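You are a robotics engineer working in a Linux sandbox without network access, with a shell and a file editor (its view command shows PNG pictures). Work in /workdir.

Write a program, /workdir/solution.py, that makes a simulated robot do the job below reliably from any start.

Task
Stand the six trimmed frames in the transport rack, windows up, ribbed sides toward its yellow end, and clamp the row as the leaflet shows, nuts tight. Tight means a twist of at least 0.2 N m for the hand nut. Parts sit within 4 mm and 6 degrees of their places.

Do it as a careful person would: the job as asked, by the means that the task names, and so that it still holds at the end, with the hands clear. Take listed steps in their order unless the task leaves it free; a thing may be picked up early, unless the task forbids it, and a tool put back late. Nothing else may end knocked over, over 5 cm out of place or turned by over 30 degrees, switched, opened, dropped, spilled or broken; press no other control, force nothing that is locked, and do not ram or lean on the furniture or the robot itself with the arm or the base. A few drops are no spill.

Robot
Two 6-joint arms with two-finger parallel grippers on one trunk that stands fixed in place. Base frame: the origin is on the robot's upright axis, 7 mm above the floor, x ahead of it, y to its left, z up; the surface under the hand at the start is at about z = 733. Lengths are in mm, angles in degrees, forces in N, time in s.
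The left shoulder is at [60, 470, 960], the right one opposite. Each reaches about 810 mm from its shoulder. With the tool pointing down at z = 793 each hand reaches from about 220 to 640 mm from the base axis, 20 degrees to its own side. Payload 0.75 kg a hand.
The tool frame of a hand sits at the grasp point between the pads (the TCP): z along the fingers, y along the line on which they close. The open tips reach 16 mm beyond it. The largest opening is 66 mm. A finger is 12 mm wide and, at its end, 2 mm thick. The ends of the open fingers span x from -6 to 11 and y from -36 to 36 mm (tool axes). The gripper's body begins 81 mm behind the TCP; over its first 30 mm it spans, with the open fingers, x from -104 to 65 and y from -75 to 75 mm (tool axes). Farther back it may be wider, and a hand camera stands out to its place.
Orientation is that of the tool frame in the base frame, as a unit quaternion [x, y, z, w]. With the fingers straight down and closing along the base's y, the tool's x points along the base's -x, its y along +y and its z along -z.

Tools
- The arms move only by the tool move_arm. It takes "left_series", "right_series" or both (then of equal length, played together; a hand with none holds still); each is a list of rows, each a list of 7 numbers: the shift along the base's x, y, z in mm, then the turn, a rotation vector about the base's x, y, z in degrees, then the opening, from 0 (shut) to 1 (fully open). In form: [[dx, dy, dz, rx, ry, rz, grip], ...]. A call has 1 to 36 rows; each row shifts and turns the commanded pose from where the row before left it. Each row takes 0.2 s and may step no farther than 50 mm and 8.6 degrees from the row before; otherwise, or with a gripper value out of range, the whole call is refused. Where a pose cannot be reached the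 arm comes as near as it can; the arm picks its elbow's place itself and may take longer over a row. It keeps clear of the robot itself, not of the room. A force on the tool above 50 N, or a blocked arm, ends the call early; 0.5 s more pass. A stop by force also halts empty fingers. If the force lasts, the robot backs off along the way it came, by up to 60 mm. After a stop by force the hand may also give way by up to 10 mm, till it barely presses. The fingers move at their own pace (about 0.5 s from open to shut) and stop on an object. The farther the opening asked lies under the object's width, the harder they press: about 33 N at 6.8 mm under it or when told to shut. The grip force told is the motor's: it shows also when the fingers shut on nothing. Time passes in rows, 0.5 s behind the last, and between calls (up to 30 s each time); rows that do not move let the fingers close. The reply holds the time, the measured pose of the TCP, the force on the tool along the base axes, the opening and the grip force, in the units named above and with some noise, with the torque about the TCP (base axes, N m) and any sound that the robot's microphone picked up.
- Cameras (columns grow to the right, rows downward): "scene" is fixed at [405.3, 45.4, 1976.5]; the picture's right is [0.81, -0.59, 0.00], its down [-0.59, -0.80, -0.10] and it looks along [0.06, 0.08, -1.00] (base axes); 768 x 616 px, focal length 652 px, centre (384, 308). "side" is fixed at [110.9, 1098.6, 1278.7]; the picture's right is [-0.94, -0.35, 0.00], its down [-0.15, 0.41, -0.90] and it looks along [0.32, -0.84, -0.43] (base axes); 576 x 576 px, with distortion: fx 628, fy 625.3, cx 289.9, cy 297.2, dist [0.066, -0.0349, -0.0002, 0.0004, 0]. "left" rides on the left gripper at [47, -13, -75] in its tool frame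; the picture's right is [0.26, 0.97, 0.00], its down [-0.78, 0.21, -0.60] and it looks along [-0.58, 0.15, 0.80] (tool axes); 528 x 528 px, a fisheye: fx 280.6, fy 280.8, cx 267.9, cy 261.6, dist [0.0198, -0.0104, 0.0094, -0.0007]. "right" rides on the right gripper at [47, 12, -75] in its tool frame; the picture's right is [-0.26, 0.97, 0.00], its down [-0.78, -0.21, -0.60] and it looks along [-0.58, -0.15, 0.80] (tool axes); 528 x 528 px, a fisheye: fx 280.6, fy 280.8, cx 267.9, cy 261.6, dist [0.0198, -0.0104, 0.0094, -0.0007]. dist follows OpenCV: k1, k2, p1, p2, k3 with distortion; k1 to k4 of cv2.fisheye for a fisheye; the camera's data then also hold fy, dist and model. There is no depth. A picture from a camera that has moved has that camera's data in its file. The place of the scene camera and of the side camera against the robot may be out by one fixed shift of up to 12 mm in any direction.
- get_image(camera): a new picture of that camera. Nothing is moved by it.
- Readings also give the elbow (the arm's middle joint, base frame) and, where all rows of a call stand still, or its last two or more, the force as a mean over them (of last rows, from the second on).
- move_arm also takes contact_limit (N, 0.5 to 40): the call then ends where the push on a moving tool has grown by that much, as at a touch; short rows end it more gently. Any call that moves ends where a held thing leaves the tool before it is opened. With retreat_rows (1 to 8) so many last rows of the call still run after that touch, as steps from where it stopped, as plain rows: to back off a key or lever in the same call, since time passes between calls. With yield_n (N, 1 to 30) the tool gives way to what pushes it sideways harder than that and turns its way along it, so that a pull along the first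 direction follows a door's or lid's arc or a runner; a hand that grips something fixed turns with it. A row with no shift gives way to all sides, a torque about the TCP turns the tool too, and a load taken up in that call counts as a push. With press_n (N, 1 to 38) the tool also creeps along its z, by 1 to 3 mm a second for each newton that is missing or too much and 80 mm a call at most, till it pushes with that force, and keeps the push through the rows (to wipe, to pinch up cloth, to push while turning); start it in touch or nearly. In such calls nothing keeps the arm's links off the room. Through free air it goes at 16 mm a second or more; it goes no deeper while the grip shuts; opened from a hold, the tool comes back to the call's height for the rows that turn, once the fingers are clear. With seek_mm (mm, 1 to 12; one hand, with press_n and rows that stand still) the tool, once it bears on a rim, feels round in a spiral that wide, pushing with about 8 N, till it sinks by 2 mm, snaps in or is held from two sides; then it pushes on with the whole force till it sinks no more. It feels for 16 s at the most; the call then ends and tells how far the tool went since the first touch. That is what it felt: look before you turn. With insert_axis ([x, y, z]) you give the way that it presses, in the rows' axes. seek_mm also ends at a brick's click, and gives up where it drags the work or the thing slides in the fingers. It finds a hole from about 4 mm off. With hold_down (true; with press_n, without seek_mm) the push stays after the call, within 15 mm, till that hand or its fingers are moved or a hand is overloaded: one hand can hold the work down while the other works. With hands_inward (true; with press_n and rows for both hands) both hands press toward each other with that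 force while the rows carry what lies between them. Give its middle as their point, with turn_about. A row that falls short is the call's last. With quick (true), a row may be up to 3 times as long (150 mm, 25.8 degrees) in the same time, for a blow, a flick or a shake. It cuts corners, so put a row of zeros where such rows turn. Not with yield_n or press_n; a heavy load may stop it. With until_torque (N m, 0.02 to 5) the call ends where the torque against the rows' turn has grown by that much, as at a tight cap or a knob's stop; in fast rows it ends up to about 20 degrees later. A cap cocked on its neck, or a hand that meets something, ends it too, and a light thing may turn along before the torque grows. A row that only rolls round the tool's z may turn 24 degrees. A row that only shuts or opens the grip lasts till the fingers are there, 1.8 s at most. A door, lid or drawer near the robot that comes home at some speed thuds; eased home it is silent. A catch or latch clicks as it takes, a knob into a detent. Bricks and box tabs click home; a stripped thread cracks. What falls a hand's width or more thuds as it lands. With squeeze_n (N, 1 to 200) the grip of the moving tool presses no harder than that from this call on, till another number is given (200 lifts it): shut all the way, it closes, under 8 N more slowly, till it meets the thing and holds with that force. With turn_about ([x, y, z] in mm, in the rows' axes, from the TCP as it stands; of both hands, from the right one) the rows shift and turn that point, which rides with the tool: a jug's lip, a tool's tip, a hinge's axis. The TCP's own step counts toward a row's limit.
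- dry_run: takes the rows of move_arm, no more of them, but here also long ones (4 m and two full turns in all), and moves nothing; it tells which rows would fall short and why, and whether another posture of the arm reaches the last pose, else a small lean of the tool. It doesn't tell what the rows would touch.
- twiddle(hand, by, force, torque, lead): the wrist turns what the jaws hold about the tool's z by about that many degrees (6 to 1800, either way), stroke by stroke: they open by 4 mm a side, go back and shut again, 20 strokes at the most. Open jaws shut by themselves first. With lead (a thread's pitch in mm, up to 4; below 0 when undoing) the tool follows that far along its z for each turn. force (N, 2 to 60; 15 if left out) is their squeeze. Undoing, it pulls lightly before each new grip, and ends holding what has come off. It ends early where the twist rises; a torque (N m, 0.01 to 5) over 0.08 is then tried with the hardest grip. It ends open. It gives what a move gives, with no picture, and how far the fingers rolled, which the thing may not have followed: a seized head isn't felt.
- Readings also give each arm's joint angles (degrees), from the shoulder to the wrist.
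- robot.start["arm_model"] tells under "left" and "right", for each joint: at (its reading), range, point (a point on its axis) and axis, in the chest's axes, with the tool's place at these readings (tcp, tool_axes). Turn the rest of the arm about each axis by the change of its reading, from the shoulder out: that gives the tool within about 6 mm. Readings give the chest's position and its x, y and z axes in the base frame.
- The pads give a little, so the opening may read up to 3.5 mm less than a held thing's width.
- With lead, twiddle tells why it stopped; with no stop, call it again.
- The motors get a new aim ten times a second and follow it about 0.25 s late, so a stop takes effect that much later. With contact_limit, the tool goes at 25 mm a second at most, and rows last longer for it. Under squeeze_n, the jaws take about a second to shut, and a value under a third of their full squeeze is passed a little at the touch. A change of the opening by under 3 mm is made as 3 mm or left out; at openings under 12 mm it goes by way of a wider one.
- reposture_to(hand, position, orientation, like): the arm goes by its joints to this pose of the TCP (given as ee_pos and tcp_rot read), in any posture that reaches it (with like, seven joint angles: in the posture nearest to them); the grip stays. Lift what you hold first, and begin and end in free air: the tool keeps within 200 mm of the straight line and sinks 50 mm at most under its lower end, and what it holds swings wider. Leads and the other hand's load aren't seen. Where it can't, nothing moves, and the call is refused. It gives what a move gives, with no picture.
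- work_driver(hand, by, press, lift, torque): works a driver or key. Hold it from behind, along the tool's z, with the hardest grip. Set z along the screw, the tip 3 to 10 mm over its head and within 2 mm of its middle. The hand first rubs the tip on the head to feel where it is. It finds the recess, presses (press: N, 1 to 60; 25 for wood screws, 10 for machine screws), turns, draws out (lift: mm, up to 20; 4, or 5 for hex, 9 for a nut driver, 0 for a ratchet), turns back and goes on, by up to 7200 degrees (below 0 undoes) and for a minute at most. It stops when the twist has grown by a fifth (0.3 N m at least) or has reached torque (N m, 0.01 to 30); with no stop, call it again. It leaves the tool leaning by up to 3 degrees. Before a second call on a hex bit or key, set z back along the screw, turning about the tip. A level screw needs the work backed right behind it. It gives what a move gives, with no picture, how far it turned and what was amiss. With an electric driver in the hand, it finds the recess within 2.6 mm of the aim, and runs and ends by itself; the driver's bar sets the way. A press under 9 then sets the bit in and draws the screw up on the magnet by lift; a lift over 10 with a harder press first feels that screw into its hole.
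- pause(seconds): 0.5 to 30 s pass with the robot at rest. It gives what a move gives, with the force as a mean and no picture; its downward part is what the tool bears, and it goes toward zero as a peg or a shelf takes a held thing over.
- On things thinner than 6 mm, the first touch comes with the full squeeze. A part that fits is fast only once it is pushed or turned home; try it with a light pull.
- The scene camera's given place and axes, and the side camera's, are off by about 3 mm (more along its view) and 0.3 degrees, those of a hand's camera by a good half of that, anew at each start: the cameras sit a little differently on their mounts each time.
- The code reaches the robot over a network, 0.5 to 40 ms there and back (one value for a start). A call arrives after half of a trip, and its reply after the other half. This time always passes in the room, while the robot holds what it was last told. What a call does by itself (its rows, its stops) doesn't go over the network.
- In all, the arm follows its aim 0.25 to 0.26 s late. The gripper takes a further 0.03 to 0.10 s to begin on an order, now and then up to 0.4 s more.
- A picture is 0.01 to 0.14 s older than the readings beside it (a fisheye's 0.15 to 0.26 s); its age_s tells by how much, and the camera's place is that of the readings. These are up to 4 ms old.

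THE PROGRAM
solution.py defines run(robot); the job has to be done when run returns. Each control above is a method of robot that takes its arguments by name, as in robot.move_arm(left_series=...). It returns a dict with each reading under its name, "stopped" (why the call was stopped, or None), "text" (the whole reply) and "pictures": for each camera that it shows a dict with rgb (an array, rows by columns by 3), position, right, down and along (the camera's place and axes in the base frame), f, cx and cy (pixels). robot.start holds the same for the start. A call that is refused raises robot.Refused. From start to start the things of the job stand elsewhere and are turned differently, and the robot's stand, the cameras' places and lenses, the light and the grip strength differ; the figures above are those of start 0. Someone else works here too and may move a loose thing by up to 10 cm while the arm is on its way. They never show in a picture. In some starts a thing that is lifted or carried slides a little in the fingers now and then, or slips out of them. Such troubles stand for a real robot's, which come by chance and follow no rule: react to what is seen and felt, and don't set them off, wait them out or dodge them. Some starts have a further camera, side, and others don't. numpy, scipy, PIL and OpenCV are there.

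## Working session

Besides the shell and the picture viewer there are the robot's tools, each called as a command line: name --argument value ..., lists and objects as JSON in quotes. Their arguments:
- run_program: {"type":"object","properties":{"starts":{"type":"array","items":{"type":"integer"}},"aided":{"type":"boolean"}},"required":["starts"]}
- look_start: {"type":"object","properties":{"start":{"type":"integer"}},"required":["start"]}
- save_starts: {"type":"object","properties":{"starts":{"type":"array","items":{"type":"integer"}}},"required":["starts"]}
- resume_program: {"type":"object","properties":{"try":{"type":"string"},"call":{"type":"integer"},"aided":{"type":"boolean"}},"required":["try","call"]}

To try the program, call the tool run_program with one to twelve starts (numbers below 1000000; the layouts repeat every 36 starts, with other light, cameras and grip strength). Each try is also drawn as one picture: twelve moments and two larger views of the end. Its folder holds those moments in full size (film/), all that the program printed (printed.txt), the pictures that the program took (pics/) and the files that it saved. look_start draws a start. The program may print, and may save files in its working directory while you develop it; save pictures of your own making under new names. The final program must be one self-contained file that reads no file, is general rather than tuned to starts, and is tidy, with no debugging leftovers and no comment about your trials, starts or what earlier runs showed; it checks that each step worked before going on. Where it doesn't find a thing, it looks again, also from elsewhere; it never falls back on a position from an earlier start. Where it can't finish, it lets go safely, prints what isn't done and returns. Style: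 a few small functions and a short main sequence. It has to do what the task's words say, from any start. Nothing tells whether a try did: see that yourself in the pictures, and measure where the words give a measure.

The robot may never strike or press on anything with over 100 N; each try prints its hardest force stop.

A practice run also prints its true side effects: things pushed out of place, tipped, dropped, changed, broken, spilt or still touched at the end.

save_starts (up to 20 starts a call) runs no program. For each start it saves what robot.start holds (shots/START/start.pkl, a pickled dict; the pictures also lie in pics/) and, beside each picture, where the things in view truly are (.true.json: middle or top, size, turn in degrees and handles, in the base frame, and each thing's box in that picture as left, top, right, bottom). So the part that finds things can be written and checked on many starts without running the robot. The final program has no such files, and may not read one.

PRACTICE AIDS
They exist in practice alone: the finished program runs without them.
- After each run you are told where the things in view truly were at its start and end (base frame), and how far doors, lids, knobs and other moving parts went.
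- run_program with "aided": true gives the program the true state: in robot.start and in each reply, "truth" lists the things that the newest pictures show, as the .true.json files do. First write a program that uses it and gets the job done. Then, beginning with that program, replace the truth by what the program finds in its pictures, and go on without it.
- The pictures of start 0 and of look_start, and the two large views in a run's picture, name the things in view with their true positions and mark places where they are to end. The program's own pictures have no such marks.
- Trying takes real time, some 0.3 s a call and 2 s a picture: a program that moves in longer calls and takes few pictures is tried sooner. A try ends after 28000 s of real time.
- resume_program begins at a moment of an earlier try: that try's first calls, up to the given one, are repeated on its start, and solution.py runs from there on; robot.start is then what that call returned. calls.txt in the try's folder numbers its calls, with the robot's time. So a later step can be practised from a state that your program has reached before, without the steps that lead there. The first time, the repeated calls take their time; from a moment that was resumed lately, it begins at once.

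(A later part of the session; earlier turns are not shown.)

```bash
cd /workdir; cat src/1_geo.py src/2_shapes.py src/3_arm.py
```

```text
"""Stands six frames in the transport rack and clamps the row with pads, tubes, bar and nuts.

One Kalman filter fits edge models of the things to the pictures; it also calibrates the arms.
Grasps, stopovers and paths are searched against the same models. Units: mm and degrees.
"""
import collections
import contextlib
import copy
import itertools
import operator

import cv2
import numpy as np
from numpy.linalg import inv, norm
from scipy.spatial import Delaunay, cKDTree
from scipy.spatial.transform import Rotation

X, Y, Z = np.eye(3)
RNG = np.random.default_rng(0)
first = operator.itemgetter(0)


class Trouble(Exception):
    """A step did not work."""


# ---------------------------------------------------------------- poses (4 x 4, also in stacks)

def pose(place=(0, 0, 0), spin=(0, 0, 0)):
    place, spin = np.broadcast_arrays(place, np.radians(spin))
    M = np.zeros(place.shape[:-1] + (4, 4))
    M[..., :3, :3] = Rotation.from_rotvec(spin.reshape(-1, 3).copy()).as_matrix().reshape(spin.shape + (3,))
    M[..., :3, 3], M[..., 3, 3] = place, 1
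    return M


def turn(axis, angle):
    return pose(spin=np.multiply.outer(angle, axis))


def place_of(M):
    return M[..., :3, 3]


def spin_of(M):
    return Rotation.from_matrix(M[..., :3, :3]).as_rotvec(degrees=True)


def apply(M, points):
    return points @ np.swapaxes(M[..., :3, :3], -1, -2) + M[..., None, :3, 3]


def unit(v):
    return v / (norm(v, axis=-1, keepdims=True) + 1e-12)


def gap(A, B):
    """Distance and angle between two poses."""
    return norm(place_of(A - B), axis=-1), norm(spin_of(inv(A) @ B), axis=-1)


def line(A, B, count):
    """Poses on the straight way from A to B, without A."""
    D, share = inv(A) @ B, np.linspace(0, 1, count + 1)[1:, None]
    return A @ pose(share * place_of(D), share * spin_of(D))


def grid(*axes):
    return np.stack(np.meshgrid(*axes, indexing="ij"), -1).reshape(-1, len(axes))


# ---------------------------------------------------------------- shapes of the things

WALL, TABLE, BLACK, WHITE, GREY, YELLOW, RED, BLUE, WOOD, STEEL = range(10)
COLOURS = np.array([(190, 190, 190), (45, 100, 90), (13, 17, 16), (190, 190, 190), (100, 100, 98),
                    (170, 130, 30), (140, 50, 45), (40, 62, 105), (115, 83, 55), (150, 150, 150)], float)


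def box(paint, x, y, z):
    """A part with these ranges; a single number is a half width."""
    return paint, False, *np.transpose([(-r, r) if np.isscalar(r) else sorted(r) for r in (x, y, z)])


def rod(paint, radius, z, x=0):
    return paint, True, *box(paint, (x - radius, x + radius), radius, z)[2:]


def mirrored(part, axis=X):
    paint, is_rod, low, high = part
    return [part, (paint, is_rod, np.where(axis, -high, low), np.where(axis, -low, high))]


def skin(low, high, step):
    """Points on the faces of the unit cube, about a step apart on a box of this size."""
    cube = grid(*[np.linspace(0, 1, 2 + int(abs(size) / step)) for size in high - low])
    return cube[(abs(cube - .5) > .499).any(1)]


class Shape:
    """Painted boxes and upright cylinders."""

    def __init__(self, *parts):
        self.parts = parts
        self.paint, self.rods, low, high = map(np.array, zip(*parts))
        self.mid, self.half = (low + high) / 2, (high - low) / 2
        self.low, self.high = low.min(0), high.max(0)
        self.corners, self.points = grid(*zip(self.low, self.high)), self.surface(9)

    def surface(self, step):
        points = []
        for mid, half, is_rod in zip(self.mid, self.half, self.rods):
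            cube = 2 * skin(-half, half, step) - 1
            if is_rod:
                cube[:, :2] /= np.maximum(1, norm(cube[:, :2], axis=1))[:, None]
            points.append(mid + half * cube)
        return np.vstack(points)

    def distance(self, points):
        """Signed distance of each point; beyond 45 mm only a lower bound."""
        result = norm(points - np.clip(points, self.low, self.high), axis=1)
        near = result < 45
        offset = abs(points[near, None] - self.mid)
        excess = offset - self.half
        excess[:, self.rods, 0] = norm(offset[:, self.rods, :2], axis=2) - self.half[self.rods, 0]
        excess[:, self.rods, 1] = -99
        result[near] = (norm(np.maximum(excess, 0), axis=2) + np.minimum(excess.max(2), 0)).min(1)
        return result

    def hit(self, eye, rays):
        """Depth and paint where rays from the eye first meet the shape."""
        depth, paint = np.full(len(rays), np.inf), np.zeros(len(rays), int)
        a, b = (self.low - eye) / (rays + 1e-12), (self.high - eye) / (rays + 1e-12)
        some = np.minimum(a, b).max(1) < np.maximum(a, b).min(1)
        rays = rays[some] + 1e-12
        centre, reach = (self.mid - eye) / rays[:, None], self.half / abs(rays[:, None])
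        to_axis, flat = (self.mid - eye)[self.rods, :2], (rays[:, :2] ** 2).sum(1, keepdims=True)
        nearest = rays[:, :2] @ to_axis.T / flat
        chord = nearest ** 2 - ((to_axis ** 2).sum(1) - self.half[self.rods, 0] ** 2) / flat
        centre[:, self.rods, :2], reach[:, self.rods, :2] = nearest[..., None], np.sqrt(chord.clip(0))[..., None]
        enter, leave = (centre - reach).max(2), (centre + reach).min(2)
        enter[(enter >= leave) | (enter < 0)] = np.inf
        depth[some], paint[some] = enter.min(1), self.paint[enter.argmin(1)]
        return depth, paint

    def edges(self, eye, step):
        """Points and directions along the edges and outlines."""
        ends = []
        for mid, half, is_rod in zip(self.mid, self.half, self.rods):
            if is_rod:
                x, y = (eye - mid)[:2]
                graze = np.arctan2(y, x) + np.array([-1, 1]) * np.arccos(min(1, half[0] / np.hypot(x, y)))
                pairs = [[(np.cos(a), np.sin(a), z) for z in (-1, 1)] for a in graze]
                pairs += [[(np.cos(a + d), np.sin(a + d), z) for d in (0, .01)]
                          for a in np.arange(0, 6.28, min(.5, step / half[0])) for z in (-1, 1)]
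            else:
                pairs = [[np.roll((t, u, v), k) for t in (-1, 1)]
                         for k in range(3) if half[k] > step / 2 for u in (-1, 1) for v in (-1, 1)]
            ends += list(mid + half * np.reshape(pairs, (-1, 2, 3)))
        start, end = np.swapaxes(ends, 0, 1)
        count = np.maximum(1, norm(end - start, axis=1) // step).astype(int)
        share = np.concatenate([(np.arange(n) + .5) / n for n in count])
        start, way = np.repeat(start, count, 0), np.repeat(end - start, count, 0)
        return start + way * share[:, None], unit(way)


FLOOR, WALLS, STUD_X, STUD_TOP = 12.5, 24, 168, 190
SHAPES = {
    "rack": Shape(box(GREY, (-185, 154), 98, (0, FLOOR)), box(YELLOW, (154, 185), 98, (0, FLOOR)),
                  box(YELLOW, (149.5, 153), 91, (FLOOR, WALLS)), box(GREY, (-153, -149.5), 91, (FLOOR, WALLS)),
                  *mirrored(box(GREY, 153, (91, 94.5), (FLOOR, WALLS)), Y),
                  *[box(GREY, (x - 1.5, x + 1.5), 91, (FLOOR, WALLS)) for x in range(-126, 127, 42)],
                  *mirrored(rod(STEEL, 4, (FLOOR, STUD_TOP), STUD_X))),
    "frame": Shape(box(BLACK, 88, (-75, -73.2), 18), box(BLACK, 88, (-73.2, 11.8), (-18, 5.6)),
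                   box(BLACK, 75, (11.8, 13.2), (-18, -10)), box(BLACK, 77, (60.2, 74.5), (-17.6, -1.8)),
                   box(BLACK, (-102, -88), (53, 65.5), (-13, 7)), box(BLACK, (-102, -88), (53, 59), (7, 13)),
                   box(BLACK, (-95, -88), (-60, -45), (-13, 1)),
                   *[box(BLACK, (x - 2.5, x + 2.5), (65, 70), (-1.8, 5.5)) for x in (-60, 50)],
                   *mirrored(box(BLACK, (75, 88), (11.8, 61), (-18, 5.8))),
                   *mirrored(box(BLACK, (77, 88), (61, 74.8), (-18, 5.8))),
                   *mirrored(box(BLACK, (77.5, 88), (73, 74.8), (5.8, 14.8))),
                   *mirrored(box(BLACK, (86, 88), (40, 73), (5.8, 14.8))),
                   *mirrored(box(BLACK, (86, 88), (25, 40), (5.8, 17.7))),
                   *mirrored(box(BLACK, (86, 88), (-73.2, -57), (5.6, 17.7)))),
    "pad": Shape(box(WHITE, 10, 88, 45)),
    "squashed pad": Shape(box(WHITE, 5.5, 88, 45)),
    "tube": Shape(rod(BLUE, 9.8, 78)),
    "bar": Shape(box(WHITE, 185, 15, (7.6, 8)), box(TABLE, 185, 15, (-2, 7.5)), box(WHITE, 126, 12, (-8, -2)),
                 *mirrored(rod(BLACK, 4.7, (7.9, 8.02), STUD_X))),
    "nut": Shape(rod(RED, 14.7, (-3, 8)), rod(RED, 8.4, (-8, -3)), rod(BLACK, 4.2, 8.02)),
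    "board": Shape(box(WOOD, 55, 35, (0, 10)), *mirrored(rod(STEEL, 4, (10, 40), 30))),
    "leaflet": Shape(box(WHITE, 210, 148, (-10, 0))),
    "table": Shape(box(TABLE, (120, 950), 800, (-40, 0))),
    "platform": Shape(box(BLACK, (-300, 182), 615, (700, 845)),
                      *mirrored(box(BLACK, (-10, 130), (400, 540), (845, 930)), Y)),
}


# ---------------------------------------------------------------- arms

ELBOW, FOREARM, HAND = np.array([59.55, 0, 300]), 300, 199.7
JOINT_LOW, JOINT_HIGH = np.array([-100, -70, 29, -162, 16, -163]), np.array([110, 68.5, 160, 162, 118, 163])
LEVERS = np.array([10, 10, 7, 5, 5, 3])
MOUNTS = {"left": pose((46.18, -13.83, -74.85), (-31.16, -23.94, 72.45)),
          "right": pose((46.74, 12.96, -75.0), (-25.66, -33.36, 100.8))}


def wedge(front, back, step):
    """Points on a block that tapers between two rectangles (x0, x1, y0, y1, z)."""
    u, v, w = skin(np.array([*back[0:3:2], back[4]]), np.array([*back[1:4:2], front[4]]), step).T
    x0, x1, y0, y1, z = np.outer(front, 1 - w) + np.outer(back, w)
    return np.c_[x0 + u * (x1 - x0), y0 + v * (y1 - y0), z]


FINGER = [wedge((-6, 6, 0, 2, 16), (-13, 13, 1, 11, -8), 5),
          wedge((-13, 13, 1, 11, -8), (-28, 28, 5, 28, -46), 10),
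          wedge((-29, 29, 5, 29, -48), (-26, 26, 6, 27, -72), 14)]
PALM = [wedge((-21, 21, -75, 75, -73), (-21, 21, -75, 75, -102), 15),
        wedge((-30, 30, -26, 26, -102), (-25, 25, -30, 30, -220), 20),
        wedge((-104, -30, -23, 23, -99), (-114, -30, -23, 23, -150), 16)]
CAMERA = wedge((-13, 13, -13, 13, -1), (-13, 13, -13, 13, -26), 14)
LIMBS = [wedge((-25, 25, -30, 30, 60), (-25, 90, -35, 35, 325), 40),
         wedge((-22, 22, -30, 30, 0), (-22, 22, -30, 30, 300), 24)]


def fingers(opening):
    return [(part + Y * opening / 2) * (1, side, 1) for part in FINGER for side in (-1, 1)]


class Arm:
    """Kinematics and motion. Joint angles are true ones unless they are called read."""

    def __init__(self, world, name):
        self.world, self.name, self.side = world, name, -1 if name == "left" else 1
        self.shoulder, self.mount = np.array([60, -470 * self.side, 960]), MOUNTS[name]
        self.joint_error = self.depends_on = world.unknowns([.7, .7, .7, 2.5, 2.5, 2.5])
        self.mount_error = world.unknowns([2, 2, 2.5, .2, .2, .2])
        self.lag, self.heading, self.jaws, self.held, self.width = np.zeros(6), np.zeros(6), 66, None, 0
        self.note(world.robot.start)
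        self.command, self.wanted = self.fk(self.read), self.read

    def links(self, q):
        q1, q2, q3, q4, q5, q6 = np.moveaxis(q, -1, 0)
        upper = pose(self.shoulder) @ turn(Z, self.side * q1) @ turn(Y, q2)
        fore = upper @ pose(ELBOW) @ turn(Y, q3) @ turn(Z, self.side * q4)
        return upper, fore, fore @ pose(FOREARM * Z) @ turn(Y, q5) @ turn(Z, self.side * q6) @ pose(HAND * Z)

    def fk(self, q):
        return self.links(q)[2]

    def ik(self, M):
        x, y, z = np.moveaxis(place_of(M) - HAND * M[..., :3, 2] - self.shoulder, -1, 0)
        upper, crank = norm(ELBOW), np.arctan2(ELBOW[0], ELBOW[2])
        bend = np.arccos(np.clip((x * x + y * y + z * z - upper ** 2 - FOREARM ** 2) / (2 * upper * FOREARM), -1, .992))
        lean = np.arctan2(np.hypot(x, y), z) - np.arctan2(FOREARM * np.sin(bend), upper + FOREARM * np.cos(bend))
        W = turn(Y, -np.degrees(lean + bend)) @ turn(Z, -np.degrees(np.arctan2(y, x))) @ M
        angles = (np.arctan2(y, x), lean - crank, bend + crank, np.arctan2(W[..., 1, 2], W[..., 0, 2]),
                  np.arccos(W[..., 2, 2].clip(-1, 1)), np.arctan2(W[..., 2, 1], -W[..., 2, 0]))
        return np.degrees(np.stack(angles, -1)) * [self.side, 1, 1, self.side, 1, self.side]

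    @property
    def offsets(self):
        return self.world.state[self.joint_error]

    @property
    def q(self):
        return self.read + self.offsets

    @property
    def tool(self):
        return self.fk(self.q)

    @property
    def grasp(self):
        return inv(self.held.pose) @ self.tool

    @property
    def gripping(self):
        return not self.jaws and self.width / 4 < self.opening < self.width + 5

    @property
    def other(self):
        return next(arm for arm in self.world.arms if arm is not self)

    def frame(self, state):
        return self.fk(self.read + state[..., self.joint_error])

    def blocks(self, q, opening):
        """The arm as convex clouds of points: fingers first, the upper arm last."""
        upper, fore, tool = self.links(q)
        hand = fingers(opening) + PALM + [apply(self.mount, CAMERA)]
        return [apply(tool, part) for part in hand] + [apply(fore, LIMBS[1]), apply(upper, LIMBS[0])]

    def note(self, reply):
        spin = Rotation.from_quat(reply[self.name + "_tcp_rot"]).as_rotvec(degrees=True)
        self.read = self.ik(pose(reply[self.name + "_ee_pos"], spin))
        self.opening, self.torque = reply[self.name + "_opening"], np.array(reply[self.name + "_ft_torque"])

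    def softness(self, read):
        """How far each joint sags under the arm's weight, and how far it trails by friction."""
        upper, fore, tool = self.links(read + np.vstack([np.zeros(6), np.eye(6)]) * .01)
        height = place_of(fore)[:, 2] / 300 + .65 * fore[:, 2, 2] + .167 * tool[:, 2, 2]
        load = (height[0] - height[1:]) / np.radians(.01)
        band = np.array([.16, .55 + .44 * abs(load[1]), .36, .14, .2, .15])
        return load * [0, 1.05, .6, 2.7, 1.2, 0] + self.lag, band

    def rows_to(self, read, heading, quick=False):
        """Rows that bring the joints to these angles when they come from this side."""
        sag, band = self.softness(read)
        aim = self.fk(read - sag + band * heading)
        step = np.r_[place_of(aim - self.command), spin_of(aim @ inv(self.command))]
        count = 1 + int(max(norm(step[:3]) / 48, norm(step[3:]) / 8.4) / (3 if quick else 1))
        step = np.r_[(step[:3] / count).round(1), (step[3:] / count).round(2)]
        origin = place_of(self.command)
        self.command = pose(origin + count * step[:3], count * step[3:]) @ pose(-origin) @ self.command
        self.wanted, self.heading = read, heading
        return [[*step.tolist(), self.jaws / 66]] * count

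    def still(self, count):
        return [[0, 0, 0, 0, 0, 0, self.jaws / 66]] * count

    def resync(self):
        """Make the commanded pose known, with the arm resting where it is."""
        read = self.read - self.softness(self.read)[0]
        self.command = self.fk(read)
        self.note(self.world.robot.reposture_to(
            hand=self.name, position=place_of(self.command).tolist(), like=np.insert(read, 2, 0).tolist(),
            orientation=Rotation.from_matrix(self.command[:3, :3]).as_quat().tolist()))
        self.wanted, self.heading = self.read, np.zeros(6)

    def learn(self):
        """In free air: take what the last move fell short by into account."""
        self.lag = np.clip(self.lag + .7 * (self.read - self.wanted) * abs(self.heading), -1.5, 1.5)
        self.wanted = self.read

    def grip(self, opening, gently=False):
        """Relax the joints, then move the fingers; gently, they open in the smallest steps that they can make."""
        if opening != self.jaws:
            rows, steps = self.rows_to(self.read, np.zeros(6)), max(1, int(gently * (opening - self.opening + .4) / 3))
            for jaws in np.linspace(self.opening, opening, steps + 1)[1:]:
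                self.jaws = float(jaws)
                rows += self.still(2)
            play({self: rows + self.still(1)})
            self.wanted = self.read


def in_reach(q, slack=0):
    """Whether the joints are within their ranges, with the wrist well out from the shoulder's upright axis."""
    lean, bend = np.radians(q[..., 1]), np.radians(q[..., 2])
    out = ELBOW[0] * np.cos(lean) + ELBOW[2] * np.sin(lean) + FOREARM * np.sin(lean + bend)
    return ((q > JOINT_LOW - slack) & (q < JOINT_HIGH + slack)).all(-1) & (out > 120 - 5 * slack)


def play(series, **options):
    """Play the rows of one arm, or of both together. A row that falls short ends the move, as a stop does."""
    world = next(iter(series)).world
    for start in range(0, max(map(len, series.values())), 36):
        batch = {arm.name + "_series": rows[start:start + 36] for arm, rows in series.items()}
        reply = world.robot.move_arm(**batch, **options)
        for arm in world.arms:
            arm.note(reply)
        if reply["stopped"] or "out of reach" in reply["text"]:
            nearly_there = all(abs(arm.read - arm.wanted).max() < 8 for arm in series)
            for arm in world.arms if reply["stopped"] else series:
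                arm.resync()
            if reply["stopped"] or not nearly_there:
                raise Trouble(reply["stopped"] or "an arm falls short of its goal")
            return


def follow(paths, pace, **options):
    """Take each arm through its joint angles at so many mm a row; slow moves take up the slack first."""
    series, quick = {arm: [] for arm in paths}, pace > 40
    for goals in zip(*paths.values()):
        starts = np.array([arm.wanted for arm in paths])
        ways = np.subtract(goals, [arm.offsets for arm in paths]) - starts
        headings, count = np.sign(ways) * (abs(ways) > .02), 1 + int(norm(ways * LEVERS, axis=1).max() / pace)
        slack = pace < 20 and (headings != [arm.heading for arm in paths]).any()
        for share in np.arange(0 if slack else 1, count + 1) / count:
            steps = [arm.rows_to(*aim, quick) for arm, *aim in zip(paths, starts + share * ways, headings)]
            for arm, rows in zip(paths, steps):
                series[arm] += rows + arm.still(max(map(len, steps)) - len(rows))
    play({arm: rows + arm.still(1) for arm, rows in series.items()}, quick=quick, **options)


def glide(arm, tool, pace=12):
    """Move the tool straight to a pose."""
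    start = arm.fk(arm.wanted + arm.offsets)
    path = arm.ik(line(start, tool, 1 + int(np.dot(gap(start, tool), (1, 2)) / max(10, pace / 2))))
    if not in_reach(path, slack=6).all():
        raise Trouble(f"the {arm.name} arm does not reach that far")
    follow({arm: path}, pace)


def settle(arm, tool, within, points=np.zeros((1, 3))):
    """Creep up to a pose until these points of the tool's frame are so near to it; returns whether the way was free."""
    lag = arm.lag
    for attempt in range(8):
        glide(arm, tool)
        arm.learn()
        miss = norm(apply(arm.tool - tool, points) * (1, 1, .5), axis=1).max()
        if miss < within + .1 * attempt:
            return True
    if miss > 2.5:
        arm.lag = lag
    return miss < 2.5
```

run_program --starts '[516,519,520,524,525,528,529,530,531,532,533,536]'

```text
start 516: the program ran to its end; ended at 3247 s after 1689 calls; force stops 0; side effects: none; picture: runs/060_start516/film.png
truly, at the start (base frame, mm): transport rack middle [555.0, 1.0, 832.0], turned -97.0 degrees; trimmed frame middle [594.0, 255.0, 812.0], turned 4.0 degrees; trimmed frame middle [659.0, 329.0, 812.0], turned 167.0 degrees; trimmed frame middle [587.0, 417.0, 812.0], turned -7.0 degrees; trimmed frame middle [632.0, 510.0, 812.0], turned 162.0 degrees; trimmed frame middle [395.0, -297.0, 755.0], turned -95.0 degrees; trimmed frame middle [647.0, -332.0, 755.0], turned 2.0 degrees; foam pad middle [423.0, 179.0, 782.0], turned 3.0 degrees; spacer tube middle [412.0, 498.0, 826.0], turned -83.0 degrees; foam pad middle [409.0, -34.0, 782.0], turned -13.0 degrees; spacer tube middle [419.0, 439.0, 826.0], turned -83.0 degrees; hold-down bar middle [328.0, 81.0, 745.0], turned -92.0 degrees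; hand nut middle [432.0, 580.0, 745.0], turned 68.0 degrees; hand nut middle [453.0, 317.0, 745.0], turned 55.0 degrees; peg board middle [416.0, 469.0, 757.0], turned -83.0 degrees
truly, at the end (base frame, mm): transport rack middle [541.0, 0.0, 832.0], turned -98.0 degrees; trimmed frame middle [549.0, 104.0, 825.0], turned -8.0 degrees; trimmed frame middle [543.0, 62.0, 825.0], turned -8.0 degrees; trimmed frame middle [538.0, 22.0, 825.0], turned -8.0 degrees; trimmed frame middle [532.0, -21.0, 825.0], turned -8.0 degrees; trimmed frame middle [526.0, -61.0, 825.0], turned -8.0 degrees; trimmed frame middle [521.0, -103.0, 825.0], turned -8.0 degrees; foam pad middle [561.0, 136.0, 795.0], turned 82.0 degrees; spacer tube middle [518.0, -167.0, 829.0], turned 107.0 degrees; foam pad middle [523.0, -137.0, 795.0], turned -98.0 degrees; spacer tube middle [563.0, 166.0, 829.0], turned -101.0 degrees; hold-down bar middle [540.0, 0.0, 909.0], turned -98.0 degrees; hand nut middle [518.0, -167.0, 925.0], turned -98.0 degrees; hand nut middle [564.0, 166.0, 925.0], turned 39.0 degrees; spacer block middle [424.0, -807.0, 763.0], turned -97.0 degrees
Trouble: stopped in row 6 (right hand): the held thing left the tool; the commanded pose is now the measured one
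The row is clamped.

start 519: the program ran to its end; ended at 3249 s after 1695 calls; force stops 0; side effects: none; picture: runs/060_start519/film.png
truly, at the start (base frame, mm): transport rack middle [585.0, -22.0, 826.0], turned -80.0 degrees; trimmed frame middle [499.0, 189.0, 806.0], turned 13.0 degrees; trimmed frame middle [473.0, 261.0, 806.0], turned -168.0 degrees; trimmed frame middle [452.0, 320.0, 806.0], turned 17.0 degrees; trimmed frame middle [489.0, 420.0, 806.0], turned -159.0 degrees; trimmed frame middle [485.0, -453.0, 749.0], turned -66.0 degrees; trimmed frame middle [729.0, -347.0, 749.0], turned 53.0 degrees; foam pad middle [416.0, 39.0, 776.0], turned 14.0 degrees; spacer tube middle [303.0, 287.0, 819.0], turned -78.0 degrees; foam pad middle [442.0, -235.0, 776.0], turned 9.0 degrees; spacer tube middle [315.0, 228.0, 819.0], turned -78.0 degrees; hold-down bar middle [334.0, -63.0, 739.0], turned -83.0 degrees; hand nut middle [332.0, 163.0, 739.0], turned -172.0 degrees; hand nut middle [297.0, 378.0, 739.0], turned 93.0 degrees; peg board middle [309.0, 258.0, 751.0], turned -78.0 degrees
truly, at the end (base frame, mm): transport rack middle [574.0, -25.0, 826.0], turned -80.0 degrees; trimmed frame middle [548.0, 77.0, 819.0], turned 10.0 degrees; trimmed frame middle [556.0, 36.0, 819.0], turned 10.0 degrees; trimmed frame middle [563.0, -6.0, 819.0], turned 10.0 degrees; trimmed frame middle [570.0, -46.0, 819.0], turned 10.0 degrees; trimmed frame middle [585.0, -129.0, 819.0], turned 10.0 degrees; trimmed frame middle [578.0, -87.0, 819.0], turned 10.0 degrees; foam pad middle [550.0, 112.0, 789.0], turned 100.0 degrees; spacer tube middle [603.0, -190.0, 822.0], turned -121.0 degrees; foam pad middle [598.0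, -161.0, 789.0], turned -80.0 degrees; spacer tube middle [545.0, 141.0, 822.0], turned -87.0 degrees; hold-down bar middle [573.0, -25.0, 903.0], turned -80.0 degrees; hand nut middle [545.0, 141.0, 919.0], turned 178.0 degrees; hand nut middle [603.0, -190.0, 919.0], turned -9.0 degrees
truly, parts that move: brown sample box inner wall turns from 90 (shut) to 0 (open) degrees: -0 at the start, -0 to -0 on the way, -0 at the end
The row is clamped.

start 520: the program ran to its end; ended at 3415 s after 1763 calls; force stops 0; side effects: none; picture: runs/060_start520/film.png
truly, at the start (base frame, mm): transport rack middle [574.0, -140.0, 843.0], turned -106.0 degrees; trimmed frame middle [647.0, 111.0, 823.0], turned -14.0 degrees; trimmed frame middle [644.0, 170.0, 823.0], turned 169.0 degrees; trimmed frame middle [700.0, 224.0, 823.0], turned -17.0 degrees; trimmed frame middle [644.0, 347.0, 823.0], turned 167.0 degrees; trimmed frame middle [362.0, -447.0, 766.0], turned -105.0 degrees; trimmed frame middle [568.0, -528.0, 766.0], turned 152.0 degrees; foam pad middle [440.0, 2.0, 793.0], turned -12.0 degrees; spacer tube middle [461.0, 307.0, 836.0], turned -85.0 degrees; foam pad middle [401.0, -206.0, 793.0], turned -10.0 degrees; spacer tube middle [466.0, 247.0, 836.0], turned -85.0 degrees; hold-down bar middle [375.0, -108.0, 756.0], turned -102.0 degrees; hand nut middle [421.0, 149.0, 756.0], turned -78.0 degrees; hand nut middle [500.0, 163.0, 756.0], turned 106.0 degrees; peg board middle [463.0, 277.0, 768.0], turned -85.0 degrees
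truly, at the end (base frame, mm): transport rack middle [566.0, -141.0, 843.0], turned -109.0 degrees; trimmed frame middle [593.0, -39.0, 836.0], turned -19.0 degrees; trimmed frame middle [579.0, -79.0, 836.0], turned -19.0 degrees; trimmed frame middle [567.0, -119.0, 836.0], turned -19.0 degrees; trimmed frame middle [553.0, -159.0, 836.0], turned -19.0 degrees; trimmed frame middle [540.0, -199.0, 836.0], turned -19.0 degrees; trimmed frame middle [526.0, -239.0, 836.0], turned -19.0 degrees; foam pad middle [610.0, -9.0, 806.0], turned 71.0 degrees; spacer tube middle [512.0, -300.0, 839.0], turned 90.0 degrees; foam pad middle [522.0, -272.0, 806.0], turned -109.0 degrees; spacer tube middle [621.0, 18.0, 839.0], turned 176.0 degrees; hold-down bar middle [566.0, -141.0, 919.0], turned -109.0 degrees; hand nut middle [512.0, -299.0, 935.0], turned -165.0 degrees; hand nut middle [621.0, 18.0, 935.0], turned -22.0 degrees
truly, parts that move: brown sample box inner wall turns from 90 (shut) to 0 (open) degrees: -0 at the start, -0 to -0 on the way, -0 at the end
The row is clamped.

start 524: the program ran to its end; ended at 2869 s after 1504 calls; force stops 0; side effects: none; picture: runs/060_start524/film.png
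truly, at the start (base frame, mm): transport rack middle [490.0, 142.0, 826.0], turned -86.0 degrees; trimmed frame middle [441.0, 387.0, 806.0], turned 6.0 degrees; trimmed frame middle [528.0, 456.0, 806.0], turned 180.0 degrees; trimmed frame middle [449.0, 526.0, 806.0], turned 0.0 degrees; trimmed frame middle [489.0, 626.0, 806.0], turned 177.0 degrees; trimmed frame middle [411.0, -218.0, 749.0], turned -87.0 degrees; trimmed frame middle [642.0, -192.0, 749.0], turned -150.0 degrees; foam pad middle [346.0, 247.0, 776.0], turned 0.0 degrees; spacer tube middle [271.0, 550.0, 820.0], turned -93.0 degrees; foam pad middle [351.0, 45.0, 776.0], turned 4.0 degrees; spacer tube middle [268.0, 490.0, 820.0], turned -93.0 degrees; hold-down bar middle [288.0, 150.0, 739.0], turned -88.0 degrees; hand nut middle [306.0, 387.0, 739.0], turned -51.0 degrees; hand nut middle [616.0, 332.0, 739.0], turned -126.0 degrees; peg board middle [270.0, 520.0, 751.0], turned -93.0 degrees
truly, at the end (base frame, mm): transport rack middle [488.0, 142.0, 826.0], turned -86.0 degrees; trimmed frame middle [475.0, 246.0, 819.0], turned 4.0 degrees; trimmed frame middle [477.0, 203.0, 819.0], turned 4.0 degrees; trimmed frame middle [481.0, 162.0, 819.0], turned 4.0 degrees; trimmed frame middle [484.0, 120.0, 819.0], turned 4.0 degrees; trimmed frame middle [489.0, 37.0, 819.0], turned 4.0 degrees; trimmed frame middle [487.0, 78.0, 819.0], turned 4.0 degrees; foam pad middle [480.0, 280.0, 789.0], turned 94.0 degrees; spacer tube middle [500.0, -26.0, 823.0], turned 122.0 degrees; foam pad middle [499.0, 4.0, 789.0], turned -86.0 degrees; spacer tube middle [477.0, 310.0, 823.0], turned -126.0 degrees; hold-down bar middle [489.0, 141.0, 903.0], turned -86.0 degrees; hand nut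 middle [476.0, 310.0, 919.0], turned -130.0 degrees; hand nut middle [500.0, -26.0, 919.0], turned -153.0 degrees; peg board middle [270.0, 518.0, 751.0], turned -94.0 degrees; spacer block middle [516.0, -702.0, 757.0], turned -86.0 degrees
The row is clamped.

start 525: the program ran to its end; ended at 3563 s after 1881 calls; force stops 0; side effects: none; picture: runs/060_start525/film.png
truly, at the start (base frame, mm): transport rack middle [569.0, -18.0, 845.0], turned -89.0 degrees; trimmed frame middle [573.0, 225.0, 825.0], turned -1.0 degrees; trimmed frame middle [634.0, 306.0, 825.0], turned 169.0 degrees; trimmed frame middle [589.0, 375.0, 825.0], turned -8.0 degrees; trimmed frame middle [717.0, 438.0, 825.0], turned -174.0 degrees; trimmed frame middle [357.0, -328.0, 768.0], turned -98.0 degrees; trimmed frame middle [593.0, -401.0, 768.0], turned -6.0 degrees; foam pad middle [417.0, 146.0, 795.0], turned -10.0 degrees; spacer tube middle [433.0, 355.0, 838.0], turned -96.0 degrees; foam pad middle [400.0, -79.0, 795.0], turned -7.0 degrees; spacer tube middle [427.0, 296.0, 838.0], turned -96.0 degrees; hold-down bar middle [344.0, 26.0, 758.0], turned -94.0 degrees; hand nut middle [354.0, 318.0, 758.0], turned 16.0 degrees; hand nut middle [497.0, 443.0, 758.0], turned 122.0 degrees; peg board middle [430.0, 325.0, 770.0], turned -96.0 degrees
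truly, at the end (base frame, mm): transport rack middle [545.0, -23.0, 845.0], turned -94.0 degrees; trimmed frame middle [546.0, 82.0, 838.0], turned -4.0 degrees; trimmed frame middle [543.0, 40.0, 838.0], turned -3.0 degrees; trimmed frame middle [539.0, -2.0, 838.0], turned -4.0 degrees; trimmed frame middle [538.0, -43.0, 838.0], turned -4.0 degrees; trimmed frame middle [531.0, -127.0, 838.0], turned -4.0 degrees; trimmed frame middle [534.0, -87.0, 838.0], turned -4.0 degrees; foam pad middle [553.0, 116.0, 808.0], turned -94.0 degrees; spacer tube middle [534.0, -191.0, 841.0], turned -37.0 degrees; foam pad middle [536.0, -162.0, 808.0], turned -94.0 degrees; spacer tube middle [556.0, 144.0, 841.0], turned -109.0 degrees; hold-down bar middle [545.0, -24.0, 921.0], turned -94.0 degrees; hand nut middle [556.0, 144.0, 937.0], turned -104.0 degrees; hand nut middle [534.0, -191.0, 937.0], turned 23.0 degrees; spacer block middle [410.0, -834.0, 776.0], turned -97.0 degrees
Trouble: stopped in row 14 (right hand): the held thing left the tool; the commanded pose is now the measured one
The row is clamped.

start 528: the program ran to its end; ended at 3177 s after 1637 calls; force stops 0; side effects: none; picture: runs/060_start528/film.png
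truly, at the start (base frame, mm): transport rack middle [608.0, -193.0, 827.0], turned -83.0 degrees; trimmed frame middle [567.0, 62.0, 807.0], turned 3.0 degrees; trimmed frame middle [518.0, 136.0, 807.0], turned -162.0 degrees; trimmed frame middle [558.0, 217.0, 807.0], turned 8.0 degrees; trimmed frame middle [501.0, 277.0, 807.0], turned -179.0 degrees; trimmed frame middle [448.0, -549.0, 750.0], turned -75.0 degrees; trimmed frame middle [639.0, -513.0, 750.0], turned 87.0 degrees; foam pad middle [407.0, -83.0, 777.0], turned 2.0 degrees; spacer tube middle [344.0, 191.0, 820.0], turned -113.0 degrees; foam pad middle [451.0, -296.0, 777.0], turned 3.0 degrees; spacer tube middle [321.0, 136.0, 820.0], turned -113.0 degrees; hold-down bar middle [353.0, -185.0, 740.0], turned -89.0 degrees; hand nut middle [531.0, 383.0, 740.0], turned 86.0 degrees; hand nut middle [465.0, 367.0, 740.0], turned 44.0 degrees; peg board middle [333.0, 163.0, 752.0], turned -113.0 degrees
truly, at the end (base frame, mm): transport rack middle [589.0, -195.0, 827.0], turned -86.0 degrees; trimmed frame middle [575.0, -91.0, 820.0], turned 4.0 degrees; trimmed frame middle [579.0, -132.0, 820.0], turned 4.0 degrees; trimmed frame middle [581.0, -174.0, 820.0], turned 4.0 degrees; trimmed frame middle [584.0, -216.0, 820.0], turned 4.0 degrees; trimmed frame middle [590.0, -299.0, 820.0], turned 4.0 degrees; trimmed frame middle [587.0, -258.0, 820.0], turned 4.0 degrees; foam pad middle [580.0, -57.0, 790.0], turned -86.0 degrees; spacer tube middle [600.0, -362.0, 823.0], turned 165.0 degrees; foam pad middle [600.0, -332.0, 790.0], turned -86.0 degrees; spacer tube middle [576.0, -27.0, 823.0], turned -139.0 degrees; hold-down bar middle [589.0, -194.0, 903.0], turned -86.0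 degrees; hand nut middle [600.0, -362.0, 919.0], turned -62.0 degrees; hand nut middle [577.0, -27.0, 919.0], turned 34.0 degrees; white cog middle [467.0, 693.0, 742.0], turned 96.0 degrees
truly, parts that move: brown sample box left front ear turns from 90 (shut) to 0 (open) degrees: -0 at the start, -0 to -0 on the way, -0 at the end; brown sample box inner wall turns from 90 (shut) to 0 (open) degrees: -0 at the start, -0 to -0 on the way, -0 at the end
The row is clamped.

start 529: the program ran to its end; ended at 2939 s after 1524 calls; force stops 0; side effects: none; picture: runs/060_start529/film.png
truly, at the start (base frame, mm): transport rack middle [545.0, 20.0, 840.0], turned -83.0 degrees; trimmed frame middle [519.0, 261.0, 820.0], turned -5.0 degrees; trimmed frame middle [511.0, 353.0, 820.0], turned -173.0 degrees; trimmed frame middle [502.0, 415.0, 820.0], turned 8.0 degrees; trimmed frame middle [467.0, 493.0, 820.0], turned 178.0 degrees; trimmed frame middle [430.0, -364.0, 763.0], turned 93.0 degrees; trimmed frame middle [727.0, -298.0, 763.0], turned -102.0 degrees; foam pad middle [388.0, 103.0, 790.0], turned 2.0 degrees; spacer tube middle [327.0, 400.0, 833.0], turned -81.0 degrees; foam pad middle [393.0, -89.0, 790.0], turned 6.0 degrees; spacer tube middle [336.0, 341.0, 833.0], turned -81.0 degrees; hold-down bar middle [316.0, 49.0, 753.0], turned -91.0 degrees; hand nut middle [274.0, 270.0, 753.0], turned 43.0 degrees; hand nut middle [261.0, 544.0, 753.0], turned -146.0 degrees; peg board middle [331.0, 370.0, 765.0], turned -81.0 degrees
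truly, at the end (base frame, mm): transport rack middle [543.0, 20.0, 840.0], turned -83.0 degrees; trimmed frame middle [524.0, 123.0, 833.0], turned 7.0 degrees; trimmed frame middle [529.0, 82.0, 833.0], turned 7.0 degrees; trimmed frame middle [535.0, 39.0, 833.0], turned 7.0 degrees; trimmed frame middle [540.0, -1.0, 833.0], turned 7.0 degrees; trimmed frame middle [551.0, -84.0, 833.0], turned 7.0 degrees; trimmed frame middle [546.0, -42.0, 833.0], turned 7.0 degrees; foam pad middle [526.0, 158.0, 803.0], turned 97.0 degrees; spacer tube middle [566.0, -147.0, 836.0], turned -30.0 degrees; foam pad middle [563.0, -117.0, 803.0], turned -82.0 degrees; spacer tube middle [522.0, 187.0, 836.0], turned -104.0 degrees; hold-down bar middle [544.0, 20.0, 916.0], turned -83.0 degrees; hand nut middle [521.0, 187.0, 932.0], turned 27.0 degrees; hand nut middle [565.0, -146.0, 932.0], turned 59.0 degrees
The row is clamped.

start 530: the program ran to its end; ended at 3668 s after 1784 calls; force stops 0; side effects: none; picture: runs/060_start530/film.png
truly, at the start (base frame, mm): transport rack middle [616.0, 55.0, 837.0], turned -98.0 degrees; trimmed frame middle [606.0, 310.0, 817.0], turned 5.0 degrees; trimmed frame middle [631.0, 383.0, 817.0], turned 180.0 degrees; trimmed frame middle [613.0, 450.0, 817.0], turned -2.0 degrees; trimmed frame middle [698.0, 530.0, 817.0], turned -171.0 degrees; trimmed frame middle [394.0, -241.0, 760.0], turned -95.0 degrees; trimmed frame middle [629.0, -289.0, 760.0], turned 83.0 degrees; foam pad middle [483.0, 179.0, 787.0], turned -3.0 degrees; spacer tube middle [450.0, 489.0, 831.0], turned -87.0 degrees; foam pad middle [433.0, -32.0, 787.0], turned -2.0 degrees; spacer tube middle [454.0, 429.0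, 831.0], turned -87.0 degrees; hold-down bar middle [362.0, 106.0, 750.0], turned -92.0 degrees; hand nut middle [402.0, 347.0, 750.0], turned -161.0 degrees; hand nut middle [506.0, 590.0, 750.0], turned 169.0 degrees; peg board middle [452.0, 459.0, 762.0], turned -87.0 degrees
truly, at the end (base frame, mm): transport rack middle [617.0, 54.0, 837.0], turned -98.0 degrees; trimmed frame middle [629.0, 178.0, 832.0], turned -8.0 degrees; trimmed frame middle [548.0, 307.0, 817.0], turned -7.0 degrees; trimmed frame middle [654.0, -20.0, 782.0], turned -18.0 degrees; trimmed frame middle [698.0, 530.0, 817.0], turned -171.0 degrees; trimmed frame middle [394.0, -241.0, 760.0], turned -95.0 degrees; trimmed frame middle [629.0, -289.0, 760.0], turned 83.0 degrees; foam pad middle [484.0, 179.0, 787.0], turned -4.0 degrees; spacer tube middle [450.0, 489.0, 831.0], turned -87.0 degrees; foam pad middle [433.0, -32.0, 787.0], turned -2.0 degrees; spacer tube middle [454.0, 429.0, 831.0], turned -87.0 degrees; hold-down bar middle [362.0, 106.0, 750.0], turned -92.0 degrees; hand nut middle [402.0, 347.0, 750.0], turned -161.0 degrees; hand nut middle [506.0, 590.0, 750.0], turned 169.0 degrees; spacer block middle [480.0, -766.0, 768.0], turned -95.0 degrees
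Trouble: the left arm does not reach that far
Trouble: the left arm has no room at its goal
Trouble: the left arm has no room at its goal
Trouble: a frame is not where it should be
Trouble: the left arm does not reach that far
Trouble: a frame is not where it should be
Trouble: a frame is not where it should be
Trouble: a frame is not where it should be
Trouble: the left arm does not reach that far
Trouble: a frame is not where it should be
Not done: a frame is not in place, a frame is not in place, a frame is not in place, a frame is not in place, a pad is not in place, a pad is not in place, a tube is not in place, a tube is not in place, a bar is not in place, a nut is not in place, a nut is not in place, the nuts are not tight.

start 531: the program ran to its end; ended at 3243 s after 1739 calls; force stops 0; side effects: none; picture: runs/060_start531/film.png
truly, at the start (base frame, mm): transport rack middle [489.0, 10.0, 832.0], turned -78.0 degrees; trimmed frame middle [478.0, 252.0, 813.0], turned 10.0 degrees; trimmed frame middle [461.0, 307.0, 813.0], turned -167.0 degrees; trimmed frame middle [464.0, 392.0, 813.0], turned 4.0 degrees; trimmed frame middle [512.0, 506.0, 813.0], turned -144.0 degrees; trimmed frame middle [457.0, -330.0, 756.0], turned -76.0 degrees; trimmed frame middle [735.0, -241.0, 756.0], turned -166.0 degrees; foam pad middle [346.0, 91.0, 783.0], turned 11.0 degrees; spacer tube middle [254.0, 290.0, 826.0], turned -55.0 degrees; foam pad middle [387.0, -115.0, 783.0], turned 11.0 degrees; spacer tube middle [288.0, 241.0, 826.0], turned -55.0 degrees; hold-down bar middle [320.0, -35.0, 746.0], turned -77.0 degrees; hand nut middle [278.0, 421.0, 746.0], turned 14.0 degrees; hand nut middle [222.0, 437.0, 746.0],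 turned 118.0 degrees; peg board middle [271.0, 266.0, 758.0], turned -55.0 degrees
truly, at the end (base frame, mm): transport rack middle [487.0, 10.0, 832.0], turned -78.0 degrees; trimmed frame middle [460.0, 110.0, 826.0], turned 12.0 degrees; trimmed frame middle [467.0, 69.0, 826.0], turned 12.0 degrees; trimmed frame middle [476.0, 28.0, 826.0], turned 12.0 degrees; trimmed frame middle [486.0, -12.0, 826.0], turned 12.0 degrees; trimmed frame middle [494.0, -53.0, 826.0], turned 12.0 degrees; trimmed frame middle [503.0, -93.0, 826.0], turned 12.0 degrees; foam pad middle [458.0, 146.0, 796.0], turned 102.0 degrees; spacer tube middle [523.0, -154.0, 829.0], turned 94.0 degrees; foam pad middle [517.0, -125.0, 796.0], turned -78.0 degrees; spacer tube middle [452.0, 174.0, 829.0], turned -53.0 degrees; hold-down bar middle [487.0, 10.0, 909.0], turned -78.0 degrees; hand nut middle [452.0, 174.0, 925.0], turned -93.0 degrees; hand nut middle [523.0, -154.0, 925.0], turned 84.0 degrees
Trouble: the right arm does not reach that far
Trouble: no frame can be taken to its place as it lies
The row is clamped.

start 532: the program ran to its end; ended at 2988 s after 1539 calls; force stops 0; side effects: none; picture: runs/060_start532/film.png
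truly, at the start (base frame, mm): transport rack middle [545.0, -41.0, 840.0], turned -90.0 degrees; trimmed frame middle [524.0, 215.0, 820.0], turned -4.0 degrees; trimmed frame middle [560.0, 282.0, 820.0], turned 170.0 degrees; trimmed frame middle [556.0, 354.0, 820.0], turned -6.0 degrees; trimmed frame middle [552.0, 449.0, 820.0], turned -162.0 degrees; trimmed frame middle [383.0, -409.0, 763.0], turned -96.0 degrees; trimmed frame middle [676.0, -408.0, 763.0], turned 155.0 degrees; foam pad middle [386.0, 102.0, 790.0], turned -18.0 degrees; spacer tube middle [355.0, 446.0, 833.0], turned -73.0 degrees; foam pad middle [373.0, -168.0, 790.0], turned -18.0 degrees; spacer tube middle [373.0, 388.0, 833.0], turned -73.0 degrees; hold-down bar middle [297.0, -40.0, 753.0], turned -92.0 degrees; hand nut middle [352.0, 251.0, 753.0], turned -11.0 degrees; hand nut middle [418.0, 284.0, 753.0], turned -122.0 degrees; red knob middle [473.0, 833.0, 755.0], turned -94.0 degrees; white cog middle [583.0, 830.0, 755.0], turned -94.0 degrees
truly, at the end (base frame, mm): transport rack middle [541.0, -40.0, 840.0], turned -89.0 degrees; trimmed frame middle [534.0, 65.0, 833.0], turned 1.0 degrees; trimmed frame middle [533.0, 23.0, 833.0], turned 0.0 degrees; trimmed frame middle [534.0, -19.0, 833.0], turned 0.0 degrees; trimmed frame middle [535.0, -61.0, 833.0], turned 0.0 degrees; trimmed frame middle [536.0, -145.0, 833.0], turned 0.0 degrees; trimmed frame middle [535.0, -103.0, 833.0], turned 1.0 degrees; foam pad middle [540.0, 99.0, 803.0], turned 91.0 degrees; spacer tube middle [542.0, -209.0, 836.0], turned 85.0 degrees; foam pad middle [542.0, -179.0, 803.0], turned -90.0 degrees; spacer tube middle [539.0, 128.0, 836.0], turned -98.0 degrees; hold-down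 bar middle [541.0, -41.0, 917.0], turned -90.0 degrees; hand nut middle [542.0, -208.0, 933.0], turned -107.0 degrees; hand nut middle [539.0, 127.0, 932.0], turned 172.0 degrees; spacer block middle [434.0, -866.0, 771.0], turned -94.0 degrees
The row is clamped.

start 533: the program ran to its end; ended at 3189 s after 1653 calls; force stops 0; side effects: none; picture: runs/060_start533/film.png
truly, at the start (base frame, mm): transport rack middle [491.0, 43.0, 836.0], turned -100.0 degrees; trimmed frame middle [551.0, 284.0, 816.0], turned -18.0 degrees; trimmed frame middle [579.0, 365.0, 816.0], turned 173.0 degrees; trimmed frame middle [573.0, 429.0, 816.0], turned -9.0 degrees; trimmed frame middle [603.0, 516.0, 816.0], turned 154.0 degrees; trimmed frame middle [312.0, -291.0, 759.0], turned -109.0 degrees; trimmed frame middle [668.0, -239.0, 759.0], turned 171.0 degrees; foam pad middle [369.0, 178.0, 786.0], turned -5.0 degrees; spacer tube middle [417.0, 519.0, 830.0], turned -116.0 degrees; foam pad middle [341.0, -21.0, 786.0], turned -8.0 degrees; spacer tube middle [391.0, 465.0, 830.0], turned -116.0 degrees; hold-down bar middle [293.0, 77.0, 749.0], turned -101.0 degrees; hand nut middle [672.0, 133.0, 749.0], turned -176.0 degrees; hand nut middle [354.0, 334.0, 749.0], turned -56.0 degrees; peg board middle [404.0, 492.0, 761.0], turned -116.0 degrees
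truly, at the end (base frame, mm): transport rack middle [488.0, 44.0, 836.0], turned -101.0 degrees; trimmed frame middle [500.0, 149.0, 829.0], turned -10.0 degrees; trimmed frame middle [493.0, 107.0, 829.0], turned -10.0 degrees; trimmed frame middle [486.0, 65.0, 829.0], turned -10.0 degrees; trimmed frame middle [478.0, 25.0, 829.0], turned -11.0 degrees; trimmed frame middle [463.0, -57.0, 829.0], turned -11.0 degrees; trimmed frame middle [470.0, -16.0, 829.0], turned -10.0 degrees; foam pad middle [513.0, 181.0, 799.0], turned 79.0 degrees; spacer tube middle [457.0, -121.0, 833.0], turned 94.0 degrees; foam pad middle [464.0, -92.0, 799.0], turned -100.0 degrees; spacer tube middle [519.0, 210.0, 833.0], turned -139.0 degrees; hold-down bar middle [489.0, 44.0, 913.0], turned -101.0 degrees; hand nut middle [458.0, -121.0, 929.0], turned 115.0 degrees; hand nut middle [519.0, 209.0, 929.0], turned -139.0 degrees; spacer block middle [347.0, -779.0, 767.0], turned -99.0 degrees; spacer block middle [441.0, -793.0, 767.0], turned -99.0 degrees
The row is clamped.

start 536: the program ran to its end; ended at 3618 s after 1903 calls; force stops 0; side effects: none; picture: runs/060_start536/film.png
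truly, at the start (base frame, mm): transport rack middle [573.0, -14.0, 843.0], turned -81.0 degrees; trimmed frame middle [523.0, 228.0, 823.0], turned -5.0 degrees; trimmed frame middle [555.0, 294.0, 823.0], turned 175.0 degrees; trimmed frame middle [564.0, 363.0, 823.0], turned 5.0 degrees; trimmed frame middle [548.0, 457.0, 823.0], turned -172.0 degrees; trimmed frame middle [360.0, -344.0, 766.0], turned -96.0 degrees; trimmed frame middle [580.0, -365.0, 766.0], turned 7.0 degrees; foam pad middle [390.0, 97.0, 793.0], turned -7.0 degrees; spacer tube middle [390.0, 414.0, 836.0], turned -92.0 degrees; foam pad middle [364.0, -106.0, 793.0], turned -6.0 degrees; spacer tube middle [388.0, 354.0, 836.0], turned -92.0 degrees; hold-down bar middle [314.0, 1.0, 756.0], turned -90.0 degrees; hand nut middle [313.0, 240.0, 756.0], turned 92.0 degrees; hand nut middle [391.0, 292.0, 756.0], turned -175.0 degrees; peg board middle [389.0, 384.0, 768.0], turned -92.0 degrees
truly, at the end (base frame, mm): transport rack middle [563.0, -16.0, 843.0], turned -80.0 degrees; trimmed frame middle [538.0, 85.0, 836.0], turned 10.0 degrees; trimmed frame middle [546.0, 44.0, 836.0], turned 10.0 degrees; trimmed frame middle [553.0, 3.0, 836.0], turned 10.0 degrees; trimmed frame middle [561.0, -38.0, 836.0], turned 10.0 degrees; trimmed frame middle [576.0, -121.0, 836.0], turned 10.0 degrees; trimmed frame middle [569.0, -80.0, 836.0], turned 10.0 degrees; foam pad middle [539.0, 120.0, 806.0], turned 100.0 degrees; spacer tube middle [593.0, -181.0, 839.0], turned -43.0 degrees; foam pad middle [589.0, -151.0, 806.0], turned -80.0 degrees; spacer tube middle [533.0, 150.0, 839.0], turned -87.0 degrees; hold-down bar middle [563.0, -16.0, 919.0], turned -80.0 degrees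; hand nut middle [593.0, -181.0, 935.0], turned -14.0 degrees; hand nut middle [533.0, 149.0, 935.0], turned 157.0 degrees; spacer block middle [454.0, -851.0, 774.0], turned -93.0 degrees
Trouble: a frame is not where it should be
Trouble: stopped in row 7 (right hand): the held thing left the tool; the commanded pose is now the measured one
The row is clamped.
```

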